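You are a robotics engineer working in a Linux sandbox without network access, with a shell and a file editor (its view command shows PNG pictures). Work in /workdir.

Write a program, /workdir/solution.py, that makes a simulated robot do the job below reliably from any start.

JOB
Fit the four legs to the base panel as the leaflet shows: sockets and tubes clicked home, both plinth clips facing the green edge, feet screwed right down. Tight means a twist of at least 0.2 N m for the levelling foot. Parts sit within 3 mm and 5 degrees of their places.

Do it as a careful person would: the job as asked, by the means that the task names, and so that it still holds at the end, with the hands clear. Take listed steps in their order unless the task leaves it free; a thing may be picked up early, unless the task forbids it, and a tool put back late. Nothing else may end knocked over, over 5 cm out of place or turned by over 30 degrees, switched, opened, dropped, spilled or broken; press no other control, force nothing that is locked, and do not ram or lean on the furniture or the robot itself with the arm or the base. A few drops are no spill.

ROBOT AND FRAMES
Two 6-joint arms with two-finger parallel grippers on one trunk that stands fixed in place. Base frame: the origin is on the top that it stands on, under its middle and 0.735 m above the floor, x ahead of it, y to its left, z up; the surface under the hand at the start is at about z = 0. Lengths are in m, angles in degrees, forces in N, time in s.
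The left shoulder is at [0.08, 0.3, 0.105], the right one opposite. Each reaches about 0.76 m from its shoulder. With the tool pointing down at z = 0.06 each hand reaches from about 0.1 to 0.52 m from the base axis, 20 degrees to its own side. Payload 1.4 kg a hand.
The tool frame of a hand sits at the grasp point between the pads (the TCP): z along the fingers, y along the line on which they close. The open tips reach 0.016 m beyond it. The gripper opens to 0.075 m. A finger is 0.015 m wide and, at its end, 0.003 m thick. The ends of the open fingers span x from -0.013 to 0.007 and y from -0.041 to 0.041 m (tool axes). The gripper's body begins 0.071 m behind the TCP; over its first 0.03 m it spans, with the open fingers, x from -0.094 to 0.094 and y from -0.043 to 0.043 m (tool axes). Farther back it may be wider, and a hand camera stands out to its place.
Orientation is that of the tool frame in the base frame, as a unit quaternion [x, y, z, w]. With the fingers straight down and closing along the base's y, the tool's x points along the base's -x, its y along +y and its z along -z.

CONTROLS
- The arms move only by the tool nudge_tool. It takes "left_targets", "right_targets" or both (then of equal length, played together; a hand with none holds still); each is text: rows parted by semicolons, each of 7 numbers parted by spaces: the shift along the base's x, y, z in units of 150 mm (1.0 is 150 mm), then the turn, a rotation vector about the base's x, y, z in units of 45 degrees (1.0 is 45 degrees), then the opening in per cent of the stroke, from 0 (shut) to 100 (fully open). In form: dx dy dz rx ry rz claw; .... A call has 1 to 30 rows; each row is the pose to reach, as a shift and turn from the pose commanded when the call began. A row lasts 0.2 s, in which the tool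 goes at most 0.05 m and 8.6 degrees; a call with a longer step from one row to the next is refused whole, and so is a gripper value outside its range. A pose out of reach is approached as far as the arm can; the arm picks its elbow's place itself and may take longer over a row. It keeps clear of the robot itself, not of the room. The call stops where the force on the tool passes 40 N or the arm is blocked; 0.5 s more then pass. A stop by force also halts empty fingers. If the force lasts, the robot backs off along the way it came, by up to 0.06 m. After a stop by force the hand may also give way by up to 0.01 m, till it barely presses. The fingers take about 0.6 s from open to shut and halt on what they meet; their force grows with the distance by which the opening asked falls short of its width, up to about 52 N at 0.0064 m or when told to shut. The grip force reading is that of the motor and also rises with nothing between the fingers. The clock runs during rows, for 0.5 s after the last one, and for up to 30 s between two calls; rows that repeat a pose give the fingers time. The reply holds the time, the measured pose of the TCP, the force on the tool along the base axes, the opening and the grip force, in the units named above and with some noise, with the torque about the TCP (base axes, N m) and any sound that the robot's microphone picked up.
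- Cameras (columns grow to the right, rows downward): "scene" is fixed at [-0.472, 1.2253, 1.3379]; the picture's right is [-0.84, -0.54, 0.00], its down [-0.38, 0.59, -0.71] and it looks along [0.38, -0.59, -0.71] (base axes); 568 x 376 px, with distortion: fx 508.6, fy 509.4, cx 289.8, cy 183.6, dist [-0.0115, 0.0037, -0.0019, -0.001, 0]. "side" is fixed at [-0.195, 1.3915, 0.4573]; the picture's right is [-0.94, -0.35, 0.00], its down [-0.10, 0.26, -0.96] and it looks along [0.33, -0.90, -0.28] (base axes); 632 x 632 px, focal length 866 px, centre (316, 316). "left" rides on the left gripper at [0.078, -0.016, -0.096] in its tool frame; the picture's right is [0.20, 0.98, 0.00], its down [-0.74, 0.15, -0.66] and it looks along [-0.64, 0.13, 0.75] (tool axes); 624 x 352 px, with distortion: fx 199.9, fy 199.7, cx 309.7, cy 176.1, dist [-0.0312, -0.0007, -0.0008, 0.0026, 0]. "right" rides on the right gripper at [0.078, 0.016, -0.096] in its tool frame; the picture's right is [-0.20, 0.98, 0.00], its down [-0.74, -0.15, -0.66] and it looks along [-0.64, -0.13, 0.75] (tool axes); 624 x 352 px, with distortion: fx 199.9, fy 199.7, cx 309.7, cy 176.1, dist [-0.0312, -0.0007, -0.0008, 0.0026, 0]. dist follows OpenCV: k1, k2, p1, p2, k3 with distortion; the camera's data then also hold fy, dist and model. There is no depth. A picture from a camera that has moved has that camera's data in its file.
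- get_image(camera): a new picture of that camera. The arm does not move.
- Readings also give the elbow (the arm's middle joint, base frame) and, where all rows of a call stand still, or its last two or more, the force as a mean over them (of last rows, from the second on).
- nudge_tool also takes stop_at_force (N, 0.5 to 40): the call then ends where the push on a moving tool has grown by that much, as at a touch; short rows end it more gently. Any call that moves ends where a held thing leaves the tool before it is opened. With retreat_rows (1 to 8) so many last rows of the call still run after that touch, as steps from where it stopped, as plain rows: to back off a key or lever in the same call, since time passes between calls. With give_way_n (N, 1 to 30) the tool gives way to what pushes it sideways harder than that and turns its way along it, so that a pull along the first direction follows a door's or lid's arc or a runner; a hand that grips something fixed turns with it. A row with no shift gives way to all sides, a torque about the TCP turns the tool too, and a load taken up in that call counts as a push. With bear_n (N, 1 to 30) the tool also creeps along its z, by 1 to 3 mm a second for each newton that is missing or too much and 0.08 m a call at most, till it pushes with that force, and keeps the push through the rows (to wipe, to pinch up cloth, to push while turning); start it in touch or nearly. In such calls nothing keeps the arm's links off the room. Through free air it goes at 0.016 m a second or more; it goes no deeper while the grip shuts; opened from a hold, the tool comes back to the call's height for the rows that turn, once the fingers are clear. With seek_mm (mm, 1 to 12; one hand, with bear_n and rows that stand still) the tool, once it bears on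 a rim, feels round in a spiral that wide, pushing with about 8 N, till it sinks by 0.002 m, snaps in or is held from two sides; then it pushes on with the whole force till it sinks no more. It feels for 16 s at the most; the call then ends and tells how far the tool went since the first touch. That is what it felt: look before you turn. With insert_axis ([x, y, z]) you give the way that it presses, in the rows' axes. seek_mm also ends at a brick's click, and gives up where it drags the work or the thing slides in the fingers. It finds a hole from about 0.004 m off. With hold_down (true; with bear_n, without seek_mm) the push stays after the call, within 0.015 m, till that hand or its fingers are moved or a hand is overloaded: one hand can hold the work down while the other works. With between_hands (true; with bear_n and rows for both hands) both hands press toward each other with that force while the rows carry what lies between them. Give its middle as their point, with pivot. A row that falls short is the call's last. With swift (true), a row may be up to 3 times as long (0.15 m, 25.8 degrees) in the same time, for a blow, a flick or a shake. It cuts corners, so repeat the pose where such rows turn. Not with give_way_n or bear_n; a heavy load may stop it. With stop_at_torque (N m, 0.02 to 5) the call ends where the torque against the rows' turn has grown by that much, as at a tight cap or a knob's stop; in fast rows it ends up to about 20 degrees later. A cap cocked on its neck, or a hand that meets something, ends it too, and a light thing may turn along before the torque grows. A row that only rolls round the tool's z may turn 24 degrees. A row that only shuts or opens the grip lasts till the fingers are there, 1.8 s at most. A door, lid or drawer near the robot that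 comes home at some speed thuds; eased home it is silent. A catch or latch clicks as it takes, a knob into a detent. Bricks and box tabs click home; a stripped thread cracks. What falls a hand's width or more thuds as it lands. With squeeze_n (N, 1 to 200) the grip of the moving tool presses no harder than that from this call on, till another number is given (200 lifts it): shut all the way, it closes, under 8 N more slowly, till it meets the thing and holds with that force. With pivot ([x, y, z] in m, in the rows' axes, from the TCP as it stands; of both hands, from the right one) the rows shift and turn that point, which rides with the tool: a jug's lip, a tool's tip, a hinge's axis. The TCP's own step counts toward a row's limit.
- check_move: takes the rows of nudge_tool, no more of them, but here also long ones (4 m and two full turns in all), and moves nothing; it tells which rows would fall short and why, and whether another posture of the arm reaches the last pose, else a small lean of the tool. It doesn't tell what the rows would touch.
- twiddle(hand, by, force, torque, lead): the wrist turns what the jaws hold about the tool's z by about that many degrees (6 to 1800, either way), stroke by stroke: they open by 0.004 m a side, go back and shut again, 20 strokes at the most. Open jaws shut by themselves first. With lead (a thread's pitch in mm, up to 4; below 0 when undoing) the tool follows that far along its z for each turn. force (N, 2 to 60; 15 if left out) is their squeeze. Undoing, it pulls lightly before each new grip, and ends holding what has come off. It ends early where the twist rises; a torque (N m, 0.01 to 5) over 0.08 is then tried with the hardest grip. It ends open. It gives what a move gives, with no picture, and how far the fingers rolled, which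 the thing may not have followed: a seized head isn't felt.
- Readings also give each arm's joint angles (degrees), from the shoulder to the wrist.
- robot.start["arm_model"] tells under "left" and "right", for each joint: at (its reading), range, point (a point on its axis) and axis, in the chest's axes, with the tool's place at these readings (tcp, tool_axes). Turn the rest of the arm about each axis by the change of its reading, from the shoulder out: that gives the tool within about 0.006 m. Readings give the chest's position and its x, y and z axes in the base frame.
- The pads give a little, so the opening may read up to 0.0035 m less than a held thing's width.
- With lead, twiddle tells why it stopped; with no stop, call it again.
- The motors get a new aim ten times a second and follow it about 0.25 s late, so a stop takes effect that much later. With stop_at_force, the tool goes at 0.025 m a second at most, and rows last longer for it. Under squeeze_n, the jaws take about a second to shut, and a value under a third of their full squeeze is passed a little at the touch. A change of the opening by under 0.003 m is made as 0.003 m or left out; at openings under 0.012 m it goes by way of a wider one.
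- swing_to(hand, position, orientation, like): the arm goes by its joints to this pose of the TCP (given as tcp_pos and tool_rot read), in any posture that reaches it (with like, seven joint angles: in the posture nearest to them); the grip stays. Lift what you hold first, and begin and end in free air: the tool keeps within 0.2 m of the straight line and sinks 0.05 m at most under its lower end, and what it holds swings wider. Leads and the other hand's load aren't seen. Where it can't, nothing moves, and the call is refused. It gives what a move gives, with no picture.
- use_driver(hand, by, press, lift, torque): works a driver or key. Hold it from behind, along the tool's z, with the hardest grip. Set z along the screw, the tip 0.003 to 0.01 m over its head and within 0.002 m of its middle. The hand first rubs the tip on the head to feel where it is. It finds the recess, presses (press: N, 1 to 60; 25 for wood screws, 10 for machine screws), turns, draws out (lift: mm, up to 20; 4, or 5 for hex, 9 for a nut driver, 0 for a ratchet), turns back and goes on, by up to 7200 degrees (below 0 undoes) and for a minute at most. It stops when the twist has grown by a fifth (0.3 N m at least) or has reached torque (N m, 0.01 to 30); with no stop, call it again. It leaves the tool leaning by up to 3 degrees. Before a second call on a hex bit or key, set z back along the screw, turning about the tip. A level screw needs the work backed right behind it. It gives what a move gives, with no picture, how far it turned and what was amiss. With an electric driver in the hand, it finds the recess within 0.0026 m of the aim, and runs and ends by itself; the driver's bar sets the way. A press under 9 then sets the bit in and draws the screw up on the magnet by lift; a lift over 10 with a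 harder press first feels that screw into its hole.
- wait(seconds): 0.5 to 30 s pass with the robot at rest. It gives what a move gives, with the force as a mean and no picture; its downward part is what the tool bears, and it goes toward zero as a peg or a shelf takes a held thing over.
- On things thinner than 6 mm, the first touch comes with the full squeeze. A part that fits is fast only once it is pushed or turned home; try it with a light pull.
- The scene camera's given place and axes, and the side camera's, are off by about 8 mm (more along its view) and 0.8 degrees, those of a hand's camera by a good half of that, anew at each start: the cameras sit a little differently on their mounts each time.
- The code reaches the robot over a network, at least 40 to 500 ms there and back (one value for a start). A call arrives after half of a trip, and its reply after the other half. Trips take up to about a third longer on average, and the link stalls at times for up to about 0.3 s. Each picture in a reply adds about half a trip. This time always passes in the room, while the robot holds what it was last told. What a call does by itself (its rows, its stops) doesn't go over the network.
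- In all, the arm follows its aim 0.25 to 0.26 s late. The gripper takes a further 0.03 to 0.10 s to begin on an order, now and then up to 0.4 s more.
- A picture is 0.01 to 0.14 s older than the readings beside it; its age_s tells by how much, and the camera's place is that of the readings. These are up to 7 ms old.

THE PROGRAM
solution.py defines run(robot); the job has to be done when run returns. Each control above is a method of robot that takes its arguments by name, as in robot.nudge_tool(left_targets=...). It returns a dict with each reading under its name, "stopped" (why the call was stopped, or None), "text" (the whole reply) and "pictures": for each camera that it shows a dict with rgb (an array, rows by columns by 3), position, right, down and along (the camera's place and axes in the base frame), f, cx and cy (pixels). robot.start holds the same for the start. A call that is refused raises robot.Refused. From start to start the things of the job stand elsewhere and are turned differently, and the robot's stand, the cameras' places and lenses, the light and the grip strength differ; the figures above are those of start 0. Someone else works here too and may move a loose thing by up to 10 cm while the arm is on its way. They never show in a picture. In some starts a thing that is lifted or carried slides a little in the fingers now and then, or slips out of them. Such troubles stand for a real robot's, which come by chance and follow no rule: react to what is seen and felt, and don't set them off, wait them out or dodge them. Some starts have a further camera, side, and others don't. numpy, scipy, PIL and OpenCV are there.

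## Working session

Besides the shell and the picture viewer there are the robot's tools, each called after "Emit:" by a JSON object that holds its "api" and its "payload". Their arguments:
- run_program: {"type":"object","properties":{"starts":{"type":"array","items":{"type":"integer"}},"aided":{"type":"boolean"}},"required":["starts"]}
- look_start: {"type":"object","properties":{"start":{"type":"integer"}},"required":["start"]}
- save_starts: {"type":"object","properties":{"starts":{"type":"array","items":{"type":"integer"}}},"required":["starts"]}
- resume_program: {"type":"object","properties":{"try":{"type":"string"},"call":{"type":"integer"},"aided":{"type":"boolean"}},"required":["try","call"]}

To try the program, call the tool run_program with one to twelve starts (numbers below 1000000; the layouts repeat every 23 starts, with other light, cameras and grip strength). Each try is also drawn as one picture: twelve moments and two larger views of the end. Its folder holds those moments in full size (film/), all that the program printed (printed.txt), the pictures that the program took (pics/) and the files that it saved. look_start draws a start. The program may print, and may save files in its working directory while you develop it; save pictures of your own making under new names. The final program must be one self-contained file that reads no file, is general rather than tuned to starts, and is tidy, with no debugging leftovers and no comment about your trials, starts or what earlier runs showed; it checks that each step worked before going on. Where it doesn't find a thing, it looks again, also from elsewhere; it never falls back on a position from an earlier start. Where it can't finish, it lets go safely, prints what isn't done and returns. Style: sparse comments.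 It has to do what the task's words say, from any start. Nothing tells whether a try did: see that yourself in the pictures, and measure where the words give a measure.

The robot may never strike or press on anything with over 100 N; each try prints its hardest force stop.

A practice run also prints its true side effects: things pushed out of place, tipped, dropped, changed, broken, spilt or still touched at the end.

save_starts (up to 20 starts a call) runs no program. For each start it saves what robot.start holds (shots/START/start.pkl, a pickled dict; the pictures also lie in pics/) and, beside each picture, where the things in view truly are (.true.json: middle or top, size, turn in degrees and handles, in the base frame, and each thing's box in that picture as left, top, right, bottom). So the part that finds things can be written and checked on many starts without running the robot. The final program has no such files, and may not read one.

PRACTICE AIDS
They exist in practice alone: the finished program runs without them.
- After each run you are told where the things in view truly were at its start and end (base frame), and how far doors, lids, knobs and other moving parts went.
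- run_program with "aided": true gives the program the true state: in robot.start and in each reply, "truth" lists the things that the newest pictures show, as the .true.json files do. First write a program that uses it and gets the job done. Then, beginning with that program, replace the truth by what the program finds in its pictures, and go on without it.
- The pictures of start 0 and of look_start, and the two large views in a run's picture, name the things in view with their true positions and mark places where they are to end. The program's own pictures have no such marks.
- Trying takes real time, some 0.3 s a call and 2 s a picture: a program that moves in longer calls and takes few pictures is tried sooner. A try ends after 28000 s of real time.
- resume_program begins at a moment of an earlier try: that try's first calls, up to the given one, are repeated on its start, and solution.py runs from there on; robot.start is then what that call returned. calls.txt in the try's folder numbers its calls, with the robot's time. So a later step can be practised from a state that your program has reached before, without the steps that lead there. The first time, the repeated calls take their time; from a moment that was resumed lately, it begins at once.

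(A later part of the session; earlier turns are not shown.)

```bash
cd /workdir; ls; ls dev; wc -l dev/*.py; cat dev/kin.py
```

```text
dev
pics
runs
shots
solution.py
start0
tmp
arm.py
band.py
cam0.py
cover.py
exp1.py
exp2.py
exp3.py
exp4.py
exp5.py
find.py
fit1.pkl
fit1.py
fit2.pkl
fit2.py
fit3.py
fit4.py
fit5.py
kin.py
kin_old.py
lib.py
mot0.py
room.py
shapes.py
sheet.py
t1.py
t10.py
t2.py
t3.py
t4.py
t5.py
t6.py
t7.py
t8.py
t9.py
vis.py
vis_old.py
world.py
  135 dev/arm.py
   21 dev/band.py
   21 dev/cam0.py
   40 dev/cover.py
   30 dev/exp1.py
   42 dev/exp2.py
   30 dev/exp3.py
   13 dev/exp4.py
   24 dev/exp5.py
  149 dev/find.py
   53 dev/fit1.py
   36 dev/fit2.py
   43 dev/fit3.py
   26 dev/fit4.py
   26 dev/fit5.py
  187 dev/kin.py
   89 dev/kin_old.py
   30 dev/lib.py
   70 dev/mot0.py
  101 dev/room.py
   43 dev/shapes.py
   14 dev/sheet.py
   10 dev/t1.py
   15 dev/t10.py
   34 dev/t2.py
   19 dev/t3.py
   23 dev/t4.py
   21 dev/t5.py
   13 dev/t6.py
   19 dev/t7.py
   22 dev/t8.py
   17 dev/t9.py
  175 dev/vis.py
  205 dev/vis_old.py
  161 dev/world.py
 1957 total
import cv2
import numpy as np
from scipy.spatial.transform import Rotation as Rot

DEG = np.pi / 180
EX, EY, EZ = np.eye(3)


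# Geometry

def spin(axis, a):
    R = np.zeros(np.shape(a) + (3, 3))
    i, j = (axis + 1) % 3, (axis + 2) % 3
    R[..., axis, axis] = 1
    R[..., i, i] = R[..., j, j] = np.cos(a)
    R[..., j, i], R[..., i, j] = np.sin(a), -np.sin(a)
    return R


def rx(a):
    return spin(0, a)


def ry(a):
    return spin(1, a)


def rz(a):
    return spin(2, a)


def pose(R, p=(0, 0, 0)):
    T = np.zeros(np.broadcast_shapes(np.shape(R)[:-2], np.shape(p)[:-1]) + (4, 4))
    T[..., :3, :3], T[..., :3, 3], T[..., 3, 3] = R, p, 1
    return T


def shift(p):
    return pose(np.eye(3), p)


def inv(T):
    return np.linalg.inv(T)


def apply(T, P):
    if T.ndim == 2:
        return P @ T[:3, :3].T + T[:3, 3]
    return P @ np.swapaxes(T[..., :3, :3], -1, -2) + T[..., None, :3, 3]


def unit(v):
    return v / np.maximum(np.linalg.norm(v, axis=-1, keepdims=True), 1e-12)


def nudge(d):
    """The pose for a small shift d[:3] and turn d[3:]."""
    return pose(cv2.Rodrigues(np.array(d[3:], float))[0], d[:3])


def twist(T):
    return np.r_[T[:3, 3], Rot.from_matrix(T[:3, :3]).as_rotvec()]


def adjoint(T):
    x, y, z = T[:3, 3]
    A = np.zeros((6, 6))
    A[:3, :3] = A[3:, 3:] = T[:3, :3]
    A[:3, 3:] = np.array([[0, -z, y], [z, 0, -x], [-y, x, 0]]) @ T[:3, :3]
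    return A


def ring(n):
    a = (np.arange(n) + 0.5) * 2 * np.pi / n
    return np.stack([np.cos(a), np.sin(a), np.zeros(n)], 1)


def wrap(a):
    return (a + np.pi) % (2 * np.pi) - np.pi


# Arm kinematics: yaw, shoulder, elbow, wrist pitch, wrist side, roll

UPPER, FORE, FORE_SET, WRIST = 0.264, 0.25224, 13.76 * DEG, 0.074
TCP_IN_WRIST = np.array([0.044, 0.0, 0.1663])
SIGN = {'left': -1.0, 'right': 1.0}
LOW = np.array([-145, -88, 24, -88, -88, -118]) * DEG
HIGH = np.array([145, 118, 175, 88, 88, 118]) * DEG


def arm_base(hand):
    return np.array([0.06, -0.3 * SIGN[hand], 0.105])


def chain(hand, q):
    """Tool pose, and a point and the axis of each joint."""
    q0, q1, q2, q3, q4, q5 = np.moveaxis(q, -1, 0)
    R1 = rz(q0)
    s = arm_base(hand) + 0.02 * R1[..., 0]
    e = s + UPPER * (R1 @ ry(q1))[..., 2]
    w = e + FORE * (R1 @ ry(q1 + q2 - FORE_SET))[..., 2]
    R4 = R1 @ ry(q1 + q2 + q3)
    c = w + WRIST * R4[..., 2]
    R = R4 @ rx(q4) @ rz(q5)
    y = R1[..., 1]
    return (pose(R, c + R @ TCP_IN_WRIST), np.stack([0 * s + arm_base(hand), s, e, w, c, c], -2),
            np.stack([R1[..., 2], y, y, y, R4[..., 0], R[..., 2]], -2))


def fk(hand, q):
    return chain(hand, q)[0]


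def ik(hand, T):
    """Joint angles for tool poses; NaN where out of reach."""
    R = T[..., :3, :3]
    c = T[..., :3, 3] - R @ TCP_IN_WRIST - arm_base(hand)
    q0 = np.arctan2(c[..., 1], c[..., 0])
    M = rz(-q0) @ R
    pitch = np.arctan2(M[..., 0, 2], M[..., 2, 2]) % (2 * np.pi)
    r = np.hypot(c[..., 0], c[..., 1]) - 0.02 - WRIST * np.sin(pitch)
    z = c[..., 2] - WRIST * np.cos(pitch)
    k = (r * r + z * z - UPPER ** 2 - FORE ** 2) / (2 * UPPER * FORE)
    bend = np.arccos(np.where(np.abs(k) <= 1, k, np.nan))
    q1 = np.arctan2(r, z) - np.arctan2(FORE * np.sin(bend), UPPER + FORE * np.cos(bend))
    q2 = bend + FORE_SET
    return np.stack([q0, q1, q2, pitch - q1 - q2, -np.arcsin(np.clip(M[..., 1, 2], -1, 1)), np.arctan2(M[..., 1, 0], M[..., 1, 1])], -1)


def margin(q):
    return np.nan_to_num(np.minimum(q - LOW, HIGH - q).min(-1), nan=-1.0)


def point_jacobian(hand, q, p):
    """How the point p of the hand shifts, and how the hand turns, with each joint."""
    _, at, axes = chain(hand, q)
    return np.r_[np.cross(axes, p - at).T, axes.T]


def read_joints(hand, a):
    s = SIGN[hand]
    return np.array([s * a[0], a[1], a[3], a[4], s * (a[5] - 90), s * a[6]]) * DEG


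def tool_rot(azimuth, tilt):
    """Fingers down, leaning by tilt so that they point toward azimuth; the camera is behind them."""
    return rz(azimuth) @ ry(np.pi - tilt)


def weight_torque(T, at, axes):
    spots = [(1.2, at[..., 1:3, :].mean(-2), 2), (0.9, at[..., 2:4, :].mean(-2), 3), (0.45, at[..., 3:5, :].mean(-2), 4),
             (0.35, at[..., 4, :], 5), (0.6, (T @ [-0.035, 0, -0.11, 1])[..., :3], 6)]
    torque = np.zeros(at.shape[:-1])
    for mass, p, n in spots:
        arm = p[..., None, :] - at
        torque[..., :n] += 9.81 * mass * (axes[..., 1] * arm[..., 0] - axes[..., 0] * arm[..., 1])[..., :n]
    return torque


def camera_mount(hand):
    s = SIGN[hand]
    along, right = unit(np.array([-0.6423, -0.133 * s, 0.7549])), np.array([-0.2028 * s, 0.9792, 0])
    right = unit(right - along * (along @ right))
    return pose(np.array([right, np.cross(along, right), along]).T, [0.0788, 0.0156 * s, -0.0961])


FINGER = [(0.016, -0.010, 0.005, 0.003), (0.008, -0.016, 0.006, 0.0045), (0.0, -0.023, 0.006, 0.006), (-0.012, -0.032, 0.006, 0.009),
          (-0.024, -0.043, 0.007, 0.015), (-0.036, -0.055, 0.007, 0.02), (-0.046, -0.09, 0.007, 0.024), (-0.06, -0.094, 0.007, 0.028)]


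def finger_points(opening, side):
    """Points on one finger; FINGER lists slices as (z, x from, x to, thickness)."""
    return np.array([[x, side * (opening / 2 + y), z] for z, x0, x1, thick in FINGER
                     for x in np.linspace(x0, x1, 2 + int((x1 - x0) / 0.02)) for y in (0, thick)])


def rail_points(opening):
    w = max(0.045, opening / 2 + 0.028)
    return np.array([[x, y, z] for x in (-0.094, -0.06, -0.025, 0.008) for y in np.linspace(-w, w, 5) for z in (-0.056, -0.08)])


def hand_balls(hand, opening):
    """Balls (x, y, z, radius) in the tool frame that stand for the hand."""
    s = SIGN[hand]
    skin = np.vstack([finger_points(opening, -1), finger_points(opening, 1), rail_points(opening)])
    return np.vstack([np.c_[skin, np.zeros(len(skin))], [[-0.044, 0, z, 0.033] for z in (-0.1, -0.13, -0.16)],
                      [[-0.078, 0, -0.092, 0.024], [0.081, 0.016 * s, -0.104, 0.022], [0.05, 0.012 * s, -0.11, 0.008], [0.02, 0.008 * s, -0.113, 0.008]]])
```

```bash
cd /workdir; cat dev/vis.py dev/shapes.py
```

```text
# Shapes and pictures

class Shape:
    """A union of upright cylinders (r, z0, z1) and boxes (low, high)."""
    bias, contrast = 0.15, 0.15

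    def __init__(self, cylinders=(), boxes=()):
        self.cylinders, self.boxes = cylinders, [np.array(b, float) for b in boxes]

    def depth(self, eye, D, grow=0.0):
        """Where the rays eye + t D enter the shape; inf if they miss it."""
        best = np.full(len(D), np.inf)
        D = np.where(np.abs(D) < 1e-9, 1e-9, D)
        a, b = D[:, 0] ** 2 + D[:, 1] ** 2, D[:, 0] * eye[0] + D[:, 1] * eye[1]
        for r, z0, z1 in self.cylinders:
            disc = b * b - a * (eye[0] ** 2 + eye[1] ** 2 - (r + grow) ** 2)
            root = np.sqrt(np.maximum(disc, 0))
            ta, tb = (z0 - grow - eye[2]) / D[:, 2], (z1 + grow - eye[2]) / D[:, 2]
            near, far = np.maximum((-b - root) / a, np.minimum(ta, tb)), np.minimum((root - b) / a, np.maximum(ta, tb))
            best = np.where((disc > 0) & (near < far) & (far > 0), np.minimum(best, near), best)
        for lo, hi in self.boxes:
            ta, tb = (lo - grow - eye) / D, (hi + grow - eye) / D
            near, far = np.minimum(ta, tb).max(1), np.maximum(ta, tb).min(1)
            best = np.where((near < far) & (far > 0), np.minimum(best, near), best)
        return best

    def distance(self, P):
        """Signed distance of points to the shape."""
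        r = np.hypot(P[..., 0], P[..., 1])
        sides = [np.stack([r - radius, np.maximum(z0 - P[..., 2], P[..., 2] - z1)], -1) for radius, z0, z1 in self.cylinders]
        sides += [np.maximum(lo - P, P - hi) for lo, hi in self.boxes]
        return np.min([np.linalg.norm(np.maximum(d, 0), axis=-1) + np.minimum(d.max(-1), 0) for d in sides], 0)

    def edges(self, eye, step):
        """Outline points, their tangents and the direction to the brighter side."""
        P, T, N = [], [], []
        d = np.hypot(eye[0], eye[1])
        for r, z0, z1 in self.cylinders:
            c = ring(int(np.clip(2 * np.pi * r / step, 10, 90)))
            facing = c @ eye > r
            for z, up in ((z0, -1), (z1, 1)):
                k = c[facing != (up * (eye[2] - z) > 0)]
                P.append(r * k + z * EZ), T.append(np.cross(EZ, k)), N.append(k + up * EZ)
            if d > r:
                n = max(1, int((z1 - z0) / step))
                zs = z0 + (z1 - z0) * (np.arange(n) + 0.5) / n
                for s in (-1, 1):
                    k = rz(np.arctan2(eye[1], eye[0]) + s * np.arccos(r / d))[:, 0]
                    P.append(r * k + zs[:, None] * EZ), T.append(np.tile(EZ, (n, 1))), N.append(np.tile(k, (n, 1)))
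        P, T, N = np.vstack(P), np.vstack(T), np.vstack(N)
        side = unit(np.cross(T, P - eye))
        side *= np.sign((side * N).sum(1))[:, None]
        free = np.isinf(self.depth(eye, P + 0.0002 * side - eye)) & np.isinf(self.depth(eye, P + 0.6 * step * side - eye))
        return P[free], T[free], side[free]


def stroke(a, b, n, bright):
    a, b = np.array(a, float), np.array(b, float)
    s = (np.arange(n)[:, None] + 0.5) / n
    return a + (b - a) * s, np.tile(unit(b - a), (n, 1)), np.tile(bright, (n, 1))


class Shot:
    def __init__(self, pic):
        self.rgb = pic['rgb']
        self.f, self.c = np.array([pic['f'], pic.get('fy', pic['f'])]), np.array([pic['cx'], pic['cy']])
        self.dist = np.array(pic.get('dist', np.zeros(5)), float)
        self.gray = self.rgb.astype(np.float32).mean(2)
        self.gray /= np.percentile(self.gray, 80)
        self.h, self.w = self.gray.shape
        self.hidden = np.zeros((self.h, self.w), np.uint8)
        self.slopes = {}

    def project(self, Q):
        xy = Q[..., :2] / np.maximum(Q[..., 2:], 1e-3)
        x, y = xy[..., 0], xy[..., 1]
        k1, k2, p1, p2, k3 = self.dist
        r2 = np.minimum(x * x + y * y, 5.0)
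        k = 1 + r2 * (k1 + r2 * (k2 + r2 * k3))
        return np.stack([x * k + 2 * p1 * x * y + p2 * (r2 + 2 * x * x), y * k + p1 * (r2 + 2 * y * y) + 2 * p2 * x * y], -1) * self.f + self.c

    def rays(self, uv):
        uv = np.asarray(uv, float).reshape(-1, 2)
        Q = np.c_[(uv - self.c) / self.f, np.ones(len(uv))]
        for _ in range(8):
            Q[:, :2] += (uv - self.project(Q)) / self.f
        return Q

    def sees(self, Q, border=3):
        uv = self.project(Q)
        ok = (Q[:, 2] > 0.02) & (uv >= border).all(1) & (uv[:, 0] < self.w - 1 - border) & (uv[:, 1] < self.h - 1 - border)
        i = np.where(ok[:, None], uv + 0.5, 0).astype(int)
        return ok & (self.hidden[i[:, 1], i[:, 0]] == 0)

    def hide(self, Q, pixels):
        """Mask the convex hull of points in the camera's frame."""
        hull = [cv2.convexHull(self.project(Q[Q[:, 2] > 0.01]).astype(np.int32))]
        cv2.fillPoly(self.hidden, hull, 1)
        cv2.polylines(self.hidden, hull, True, 1, 2 * pixels)

    def slope(self, sigma):
        """Gradient of the root of the brightness, about 1 across an edge of full contrast."""
        if sigma not in self.slopes:
            g = cv2.GaussianBlur(np.sqrt(self.gray), (0, 0), sigma)
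            gy, gx = np.gradient(g)
            self.slopes[sigma] = np.dstack([gx, gy]) * np.float32(2.5 * np.hypot(sigma, 0.8)) * (self.hidden == 0)[..., None]
        return self.slopes[sigma]


class Edges:
    """Edge points in the camera's frame, with how a small motion of them in that frame shows in the picture."""

    def __init__(self, shot, Q, T, N):
        self.shot, self.Q = shot, Q
        self.uv = shot.project(Q)
        A = np.stack([(shot.project(Q + 1e-6 * e) - self.uv) / 1e-6 for e in np.eye(3)], 2)
        t = unit(np.einsum('nij,nj->ni', A, T))
        n = np.stack([-t[:, 1], t[:, 0]], 1)
        self.n = n * np.sign(np.einsum('ni,nij,nj->n', n, A, N))[:, None]
        self.flow = np.concatenate([A, np.cross(Q[:, None, :], A)], 2)
        self.J = np.einsum('ni,nij->nj', self.n, self.flow)

    def group(self, L, most, contrast):
        few = slice(None, None, 1 + len(self.Q) // most)
        return self.shot, self.uv[few], self.n[few] / contrast, self.flow[few] @ L

    def find(self, reach, least=0.02):
        """Offset along the normal to the best rise in brightness, and its height."""
        s = np.arange(-reach - 1.5, reach + 1.6, 0.5)
        t = np.stack([-self.n[:, 1], self.n[:, 0]], 1)
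        line = self.uv[:, None, :] + s[None, :, None] * self.n[:, None, :]
        v = sum(cv2.remap(self.shot.gray, (line + k * t[:, None, :]).astype(np.float32), None, cv2.INTER_LINEAR, borderMode=cv2.BORDER_REPLICATE) for k in (-0.8, 0, 0.8)) / 3
        g = v[:, 4:] + v[:, 3:-1] - v[:, 1:-3] - v[:, :-4]
        s = s[2:-2]
        peak = (g[:, 1:-1] >= g[:, 2:]) & (g[:, 1:-1] > g[:, :-2])
        k = (np.sqrt(np.maximum(g[:, 1:-1], 0)) * peak * np.exp(-0.5 * (s[1:-1] / reach) ** 2)).argmax(1) + 1
        i = np.arange(len(k))
        a, b, c = g[i, k - 1], g[i, k], g[i, k + 1]
        off = s[k] + 0.25 * np.clip((a - c) / np.minimum(a - 2 * b + c, -1e-9), -1, 1)
        return off, np.where(peak[i, k - 1] & (b > 2 * least), b / 2, 0)


def outline(shot, shape, X, others=(), pixels=2.5):
    """Edges of the shape at pose X in the camera's frame that the others leave clear."""
    eye = inv(X)[:3, 3]
    P, T, N = shape.edges(eye, pixels * np.linalg.norm(eye) / shot.f[0])
    Q = apply(X, P)
    ok = shot.sees(Q)
    for other, Y in others:
        if ok.any():
            Z = inv(Y)
            ok[ok] = np.isinf(other.depth(Z[:3, 3], Q[ok] @ Z[:3, :3].T, 2.0 * np.linalg.norm(Z[:3, 3]) / shot.f[0]))
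    return Edges(shot, Q[ok], T[ok] @ X[:3, :3].T, N[ok] @ X[:3, :3].T)


def search(groups, rng, count=1500):
    """The standard-normal x for which edges lie best on the pictures'; a group is (shot, uv, normals, shift per x)."""
    k = groups[0][3].shape[2]
    reach = np.mean([np.sqrt((flow ** 2).sum((1, 2)).mean()) for *_, flow in groups])
    total = sum(len(uv) for _, uv, _, _ in groups)
    mean, root = np.zeros(k), np.eye(k)
    for sigma in [s for s in (5, 3.5, 2.5, 1.7, 1.2, 1.2) if s < max(reach / 2, 1.3)]:
        x = (mean + rng.standard_normal((count, k)) @ root.T).astype(np.float32)
        x[0] = mean
        score = -0.002 * (x * x).sum(1)
        for shot, uv, n, flow in groups:
            p = uv.astype(np.float32) + (x @ flow.reshape(-1, k).T.astype(np.float32)).reshape(count, -1, 2)
            g = cv2.remap(shot.slope(sigma), p, None, cv2.INTER_LINEAR) * n.astype(np.float32)
            score += np.tanh(g[..., 0] + g[..., 1]).sum(1) / total
        top = x[np.argsort(-score)[:max(8, count // 40)]]
        mean = top[:4].mean(0)
        root = 1.2 * np.linalg.cholesky((top - mean).T @ (top - mean) / len(top) + 1e-4 * np.eye(k))
    return mean, score.max()


class Panel(Shape):
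    """Origin in the middle of the top face; the green edge is at -x."""
    holes = np.array([[x, y, 0] for x in (-0.09, 0.09) for y in (-0.085, 0.085)])
    bias = 0.0

    def __init__(self):
        green, back, side = -0.126, 0.14, 0.132
        super().__init__(boxes=[([-back, -side, -0.018], [back, side, 0])])
        c = ring(14)
        parts = [stroke([green, -side, 0], [green, side, 0], 40, EX), stroke([back, -side, 0], [back, side, 0], 30, -EX)]
        parts += [stroke([green, s * side, 0], [back, s * side, 0], 30, -s * EY) for s in (-1, 1)]
        parts += [(h + 0.0077 * c, np.cross(EZ, c), c) for h in self.holes]
        self.lines = [np.vstack(v).astype(float) for v in zip(*parts)]

    def edges(self, eye, step):
        return self.lines


class Clip(Shape):
    """Origin in the middle of the ring; the plate faces +x. Its top face is the bright one."""
    bias, contrast = 0.0, 0.05

    def __init__(self, bore=0.0175, rim=0.021, neck=0.007, inner=0.032, outer=0.035, wing=0.023, top=0.009):
        super().__init__([(rim, -top, top)], [([rim - 0.002, -neck, -top], [inner, neck, top]), ([inner, -wing, -top], [outer, wing, top])])
        c = ring(32)
        k = c[(c[:, 0] < 0) | (np.abs(c[:, 1]) * rim > neck + 0.003)]
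        parts = [(bore * c + top * EZ, np.cross(EZ, c), c), (rim * k + top * EZ, np.cross(EZ, k), -k),
                 stroke([outer, -wing, top], [outer, wing, top], 14, -EX)]
        for s in (-1, 1):
            parts += [stroke([inner, s * (neck + 0.001), top], [inner, s * wing, top], 5, EX),
                      stroke([rim, s * neck, top], [inner, s * neck, top], 4, -s * EY)]
        self.lines = [np.vstack(v).astype(float) for v in zip(*parts)]

    def edges(self, eye, step):
        return self.lines


SHAPES = {'panel': Panel(), 'clip': Clip(),
          'socket': Shape([(0.007, -0.022, -0.010), (0.029, -0.010, -0.0055), (0.0215, -0.0055, 0.022)]),
          'tube': Shape([(0.017, -0.0535, 0.02), (0.0151, 0.02, 0.0535)]),
          'foot': Shape([(0.0205, -0.021, 0.009), (0.0287, 0.009, 0.021)])}
```

```bash
cd /workdir; cat dev/world.py dev/find.py
```

```text
# What is known of the arms and the parts

class Belief:
    """One covariance over the errors of both arms' geometry and of the places of all things."""
    size = 80 + 6 * 40

    def __init__(self):
        self.P = np.zeros((self.size, self.size))
        self.members = []

    def join(self, member, sigma):
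        taken = np.zeros(self.size + 1, bool)
        for m in self.members:
            taken[m.slot] = True
        start = next(i for i in range(self.size) if not taken[i:i + len(sigma)].any())
        member.slot, member.belief = slice(start, start + len(sigma)), self
        self.members.append(member)
        self.reset(member.slot, sigma)

    def reset(self, slot, sigma):
        self.P[slot], self.P[:, slot] = 0, 0
        self.P[slot, slot] = np.diag(np.square(sigma))

    def learn(self, A, H, g):
        """Take in a measurement of A @ error, with information matrix H and gradient g."""
        PA = self.P @ A.T
        M = np.linalg.inv(np.eye(len(H)) + H @ A @ PA)
        self.P -= PA @ M @ H @ PA.T
        self.P = (self.P + self.P.T) / 2
        step = PA @ M @ g
        for m in self.members:
            m.correct(step[m.slot])


def spread(xy, z, tilt, yaw):
    return np.array([xy, xy, z, tilt * DEG, tilt * DEG, yaw * DEG])


class Thing:
    """A part, placed in the frame of its parent: the room (None), another thing or a hand."""

    def __init__(self, kind, T, parent=None):
        self.kind, self.shape, self.T, self.parent = kind, SHAPES[kind], T, parent

    @property
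    def pose(self):
        return self.T if self.parent is None else self.parent.pose @ self.T

    def correct(self, d):
        if d.any():
            self.T = pose(nudge(d)[:3, :3] @ self.T[:3, :3], self.T[:3, 3] + d[:3])

    def jacobian(self):
        J = np.zeros((6, Belief.size)) if self.parent is None else self.parent.jacobian()
        J[:, self.slot] = adjoint((np.eye(4) if self.parent is None else self.parent.pose) @ shift(self.T[:3, 3]))
        return J


class Linkage:
    """Where a hand and its camera truly are, given the joint readings."""
    OFFSET, LASH, FLEX, JITTER, BASE, MOUNT = (slice(a, b) for a, b in ((0, 6), (6, 12), (12, 18), (18, 24), (24, 30), (30, 36)))
    JITTER_SIGMA = np.array([0.06, 0.05, 0.05, 0.1, 0.08, 0.08]) * DEG

    def __init__(self, hand, belief):
        self.hand = hand
        self.x = np.r_[np.zeros(6), np.array([-0.14, -0.04, -0.02, -0.02, -0.08, -0.05, 0, 0.04, 0.05, 0.45, 0.45, 0]) * DEG,
                       np.zeros(18)]
        belief.join(self, np.r_[np.array([0.8, 0.8, 0.8, 2.2, 1.6, 3, *[0.05] * 6, 0, 0.03, 0.03, 0.25, 0.25, 0]) * DEG,
                                self.JITTER_SIGMA, spread(0.006, 0.003, 0.8, 0), spread(0.003, 0.003, 0.3, 0.3)])
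        self.q, self.lean, self.load = np.zeros(6), np.zeros(6), np.zeros(6)

    def correct(self, d):
        self.x += d

    def moved(self, q, lean):
        self.q, self.lean = q, lean
        self.x[self.JITTER] = 0
        self.belief.reset(slice(self.slot.start + self.JITTER.start, self.slot.start + self.JITTER.stop), self.JITTER_SIGMA)

    def stand(self):
        b = shift(arm_base(self.hand))
        return b @ nudge(self.x[self.BASE]) @ inv(b)

    def sag(self, q):
        return self.x[self.OFFSET] + self.x[self.FLEX] * weight_torque(*chain(self.hand, q))

    def angles(self):
        return self.q + self.sag(self.q) + self.x[self.LASH] * self.lean + self.x[self.JITTER] + self.x[self.FLEX] * self.load

    @property
    def pose(self):
        return self.stand() @ fk(self.hand, self.angles())

    @property
    def mount(self):
        return camera_mount(self.hand) @ nudge(self.x[self.MOUNT])

    @property
    def camera(self):
        return self.pose @ self.mount

    def readings_for(self, T):
        """The joint readings at which the tool truly is at T."""
        q = ik(self.hand, inv(self.stand()) @ T)
        return q - self.sag(q - self.x[self.OFFSET])

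    def frames(self, q):
        """The true tool pose and joint places for the readings q."""
        T, at, _ = chain(self.hand, q + self.sag(q))
        return self.stand() @ T, apply(self.stand(), at)

    def jacobian(self, camera=False):
        T, at, axes = chain(self.hand, self.angles())
        turn = adjoint(self.stand()) @ np.r_[np.cross(at, axes).T, axes.T]
        J = np.zeros((6, Belief.size))
        J[:, self.slot] = np.c_[turn, turn * self.lean, turn * (weight_torque(T, at, axes) + self.load), turn,
                                adjoint(shift(arm_base(self.hand))), adjoint(self.camera) * camera]
        return J


def covariance_root(S):
    w, V = np.linalg.eigh(S)
    return V * np.sqrt(np.maximum(w, 0))


class Fit:
    """The best match of a thing's outline in one picture, within what is known of its place."""

    def __init__(self, shot, link, thing, others, rng):
        self.quality, self.count = 0.0, 0
        C = inv(link.camera)
        X = C @ thing.pose
        rest = [(o.shape, C @ o.pose) for o in others]
        e = outline(shot, thing.shape, X, rest)
        if len(e.Q) < 12:
            return
        self.A = adjoint(C) @ (thing.jacobian() - link.jacobian(camera=True))
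        S = self.A @ link.belief.P @ self.A.T
        L = covariance_root(S)
        z = np.zeros(6)
        if ((e.J @ L) ** 2).sum(1).mean() > 1.3 ** 2:
            z = L @ search([e.group(L, 70, thing.shape.contrast)], rng)[0]
        for reach, scale in ((3.0, 1.5), (2.5, 1.0), (2.0, 0.7), (2.0, 0.6)):
            e = outline(shot, thing.shape, nudge(z) @ X, rest)
            if len(e.Q) < 12:
                return
            off, rise = e.find(reach)
            off += thing.shape.bias
            w = np.minimum(rise / 0.12, 1) ** 2 / (1 + (off / scale) ** 2) ** 2
            w /= 0.3 ** 2 * (1 + w.sum() / 30)
            J = np.c_[e.J, np.ones(len(w))]
            H, g = J.T @ (J * w[:, None]), J.T @ (w * off)
            H[6, 6] += 1 / 0.15 ** 2
            self.H = H[:6, :6] - np.outer(H[:6, 6], H[:6, 6]) / H[6, 6]
            self.g = g[:6] - H[:6, 6] * g[6] / H[6, 6] + self.H @ z
            pull = np.linalg.solve(np.eye(6) + self.H @ S, self.g)
            last, z = z, S @ pull
        good = (rise > 0.04) & (np.abs(off - e.J @ (z - last)) < 0.8)
        self.edges, self.good, self.count, self.quality, self.surprise = e, good, len(good), good.mean(), np.sqrt(max(pull @ z, 0))


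CELL = 0.0025
GRID = np.stack(np.meshgrid(np.arange(-0.05, 0.8, CELL), np.arange(-0.65, 0.8, CELL), indexing='ij'), -1)
PANEL_TOP = 0.018


def top_view(shot, camera, image, z, grid=GRID):
    """The image laid on the level plane at height z, and where it is valid."""
    Q = apply(inv(camera), np.dstack([grid, np.full(grid.shape[:2], z)]))
    valid = shot.sees(Q.reshape(-1, 3)).reshape(Q.shape[:2])
    return cv2.remap(image, shot.project(Q).astype(np.float32), None, cv2.INTER_LINEAR), valid


def panel_guess(shot, camera):
    """A score and a rough pose for the best white square with a green edge."""
    rgb, valid = top_view(shot, camera, shot.rgb, PANEL_TOP, GRID[::2, ::2])
    if valid.sum() < 2000:
        return 0.0, None
    tone = np.log(rgb + 8.0)
    tone -= np.median(tone[valid], 0)
    white = cv2.erode(np.clip(tone.min(2) / 0.2, -1, 1).astype(np.float32), np.ones((2, 2))) * valid
    green = np.clip((tone[..., 1] - tone[..., 0] - 0.1) / 0.15, 0, 1).astype(np.float32) * valid
    green = cv2.dilate(green, np.ones((5, 5)))
    cells = np.stack(np.meshgrid(*[np.arange(-48, 49) * 2 * CELL] * 2, indexing='ij'), -1)
    best = 0.0, None
    for yaw in np.arange(0, 360, 6) * DEG:
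        u, v = np.moveaxis(cells @ rz(yaw)[:2, :2], 2, 0)
        size = np.maximum(np.abs(u), np.abs(v))
        inside, around, edge = size < 0.12, (size > 0.14) & (size < 0.17), (np.abs(u + 0.133) < 0.004) & (np.abs(v) < 0.13)
        score = (cv2.filter2D(white, -1, inside / inside.sum() - 0.6 * around / around.sum(), borderType=cv2.BORDER_CONSTANT) +
                 cv2.filter2D(green, -1, edge / edge.sum() - 2.0 * inside / inside.sum(), borderType=cv2.BORDER_CONSTANT))
        at = np.unravel_index(score.argmax(), score.shape)
        if score[at] > best[0]:
            best = score[at], pose(rz(yaw), [*GRID[::2, ::2][at], PANEL_TOP])
    return best


def mosaic(views):
    """Brightness seen from above, 1 on the bare table, and how well each cell was seen."""
    total, weights = 0, 1e-6
    for shot, C in views:
        value, valid = top_view(shot, C, shot.rgb.max(2).astype(np.float32), 0.019)
        d2 = ((GRID - C[:2, 3]) ** 2).sum(2) + C[2, 3] ** 2
        w = valid * (C[2, 3] ** 2 / d2) ** 3 / d2
        if w.max() > 0.3:
            total, weights = total + w * value / np.median(value[w > 0.1 * w.max()]), weights + w
    return np.where(weights > 0.1, total / weights, 1).astype(np.float32), weights


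def peaks(score, least, apart):
    n = int(2 * apart / CELL) | 1
    found = []
    for at in sorted(np.argwhere((score >= cv2.dilate(score, np.ones((5, 5)))) & (score > least)), key=lambda at: -score[tuple(at)]):
        if all(np.abs(at - other).max() > n // 2 for other in found):
            found.append(at)
    return [tuple(at) for at in found]


def sightings(views, allowed):
    """Rough guesses from the view from above: lists of (kind, pose) that may explain one spot."""
    bright, _ = mosaic(views)
    dark = np.clip((0.72 - bright) / 0.2, 0, 1)
    cells = np.stack(np.meshgrid(*[np.arange(-28, 29) * CELL] * 2, indexing='ij'), -1)
    r = np.linalg.norm(cells, axis=2)

    def contrast(image, inside, around, weight):
        return cv2.filter2D(image, -1, inside / inside.sum() - weight * around / around.sum()) * allowed

    for at in peaks(contrast(dark, r < 0.022, (r > 0.036) & (r < 0.046), 0.7), 0.4, 0.015)[:30]:
        x, y = GRID[at]
        yield ([(kind, shift([x, y, z])) for kind, z in (('foot', 0.021), ('socket', 0.022), ('socket', 0.028), ('tube', 0.0535))] +
               [('socket', pose(rz(a) @ ry(27.5 * DEG), [x, y, 0.022])) for a in np.arange(0, 360, 45) * DEG])
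    yaws, scores = np.arange(0, 180, 7.5) * DEG, []
    for yaw in yaws:
        u, v = np.abs(np.moveaxis(cells @ rz(yaw)[:2, :2], 2, 0))
        scores.append(contrast(dark, (u < 0.05) & (v < 0.013), (u < 0.066) & (v < 0.03) & ((u > 0.058) | (v > 0.022)), 0.7))
    for at in peaks(np.max(scores, 0), 0.55, 0.015)[:20]:
        yaw = yaws[np.argmax([s[at] for s in scores])]
        yield [('tube', pose(rz(yaw + flip) @ ry(np.pi / 2), [*GRID[at], 0.017])) for flip in (0, np.pi)]
    yaws, scores = np.arange(0, 360, 15) * DEG, []
    pale = np.clip(bright, 0.5, 1.3)
    for yaw in yaws:
        u, v = np.moveaxis(cells @ rz(yaw)[:2, :2], 2, 0)
        v = np.abs(v)
        face = (np.abs(r - 0.0192) < 0.002) | ((u > 0.019) & (u < 0.035) & (v < 0.007)) | ((np.abs(u - 0.0335) < 0.002) & (v < 0.023))
        shade = (r < 0.017) + 0.8 * ((u > 0.012) & (u < 0.032) & (v < 0.021) & (r > 0.021)) + 0.3 * (np.abs(r - 0.0235) < 0.003)
        scores.append(likeness(pale, cv2.GaussianBlur(-np.minimum(shade, 1) * ~face, (0, 0), 0.6), (r < 0.027) | ((u > 0) & (u < 0.04) & (v < 0.026))))
    for at in peaks(np.max(scores, 0) * allowed, 0.6, 0.015)[:6]:
        yield [('clip', pose(rz(yaws[np.argmax([s[at] for s in scores])]), [*GRID[at], 0.009]))]


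def likeness(image, pattern, window):
    """Normalised correlation with the pattern inside the window."""
    w = window / window.sum()
    pattern = (pattern - (pattern * w).sum()) * window
    variance = cv2.filter2D(image * image, -1, w) - cv2.filter2D(image, -1, w) ** 2
    return cv2.filter2D(image, -1, pattern * w) / np.sqrt((np.maximum(variance, 0) + 0.03 ** 2) * (pattern ** 2 * w).sum())


def judge(views, kind, T, others, sigma, rng):
    """Slide and turn a guess on the table to where it best fits all views; gives its score and pose."""
    groups = []
    for shot, C in views:
        back = inv(C)
        e = outline(shot, SHAPES[kind], back @ T, [(o.shape, back @ o.pose) for o in others])
        if len(e.Q) >= 12:
            groups.append(e.group(adjoint(back @ shift(T[:3, 3])) * sigma, 36, SHAPES[kind].contrast))
    if not groups:
        return 0.0, T
    x, score = search([(s, uv, n, flow[..., sigma > 0]) for s, uv, n, flow in groups], rng, 150)
    d = np.zeros(6)
    d[sigma > 0] = x * sigma[sigma > 0]
    return score + 0.2 * (kind == 'clip'), pose(nudge(d)[:3, :3] @ T[:3, :3], T[:3, 3] + d[:3])


def best_views(views, p, most=5):
    rated = []
    for shot, C in views:
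        d = C[:3, 3] - p
        seen = shot.sees(apply(inv(C), p + 0.02 * ring(8))).mean()
        rated.append(seen ** 2 * d[2] / np.linalg.norm(d) ** 2.5)
    return [views[i] for i in np.argsort(rated)[::-1][:most] if rated[i] > 0.25 * max(rated) > 0]


def detect(views, allowed, others, rng):
    """(score, kind, pose) of the parts seen, best first, no two in one place."""
    rated = []
    for guesses in sightings(views, allowed):
        near = best_views(views, guesses[0][1][:3, 3])
        tried = sorted([(*judge(near[:3], kind, T, others, spread(0.006, 0, 0, 10), rng), kind) for kind, T in guesses], key=lambda t: -t[0])
        rated += [(*judge(near, kind, T, others, spread(0.002, 0, 0, 6), rng), kind) for score, T, kind in tried[:4] if score > 0.15]
    found = []
    for score, T, kind in sorted(rated, key=lambda t: -t[0]):
        if score > 0.56 and all(clearance(kind, T, k, U) > -0.008 for _, k, U in found):
            found.append((score, kind, T))
    return found


def beads(kind, T):
    """Centres and the radius of spheres that roughly fill a part."""
    if kind == 'tube':
        return apply(T, np.linspace(-0.04, 0.04, 7)[:, None] * EZ), 0.017
    return T[None, :3, 3], 0.025


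def clearance(kind, T, other, U):
    (a, ra), (b, rb) = beads(kind, T), beads(other, U)
    return np.linalg.norm((a[:, None] - b)[..., :2], axis=2).min() - ra - rb
```

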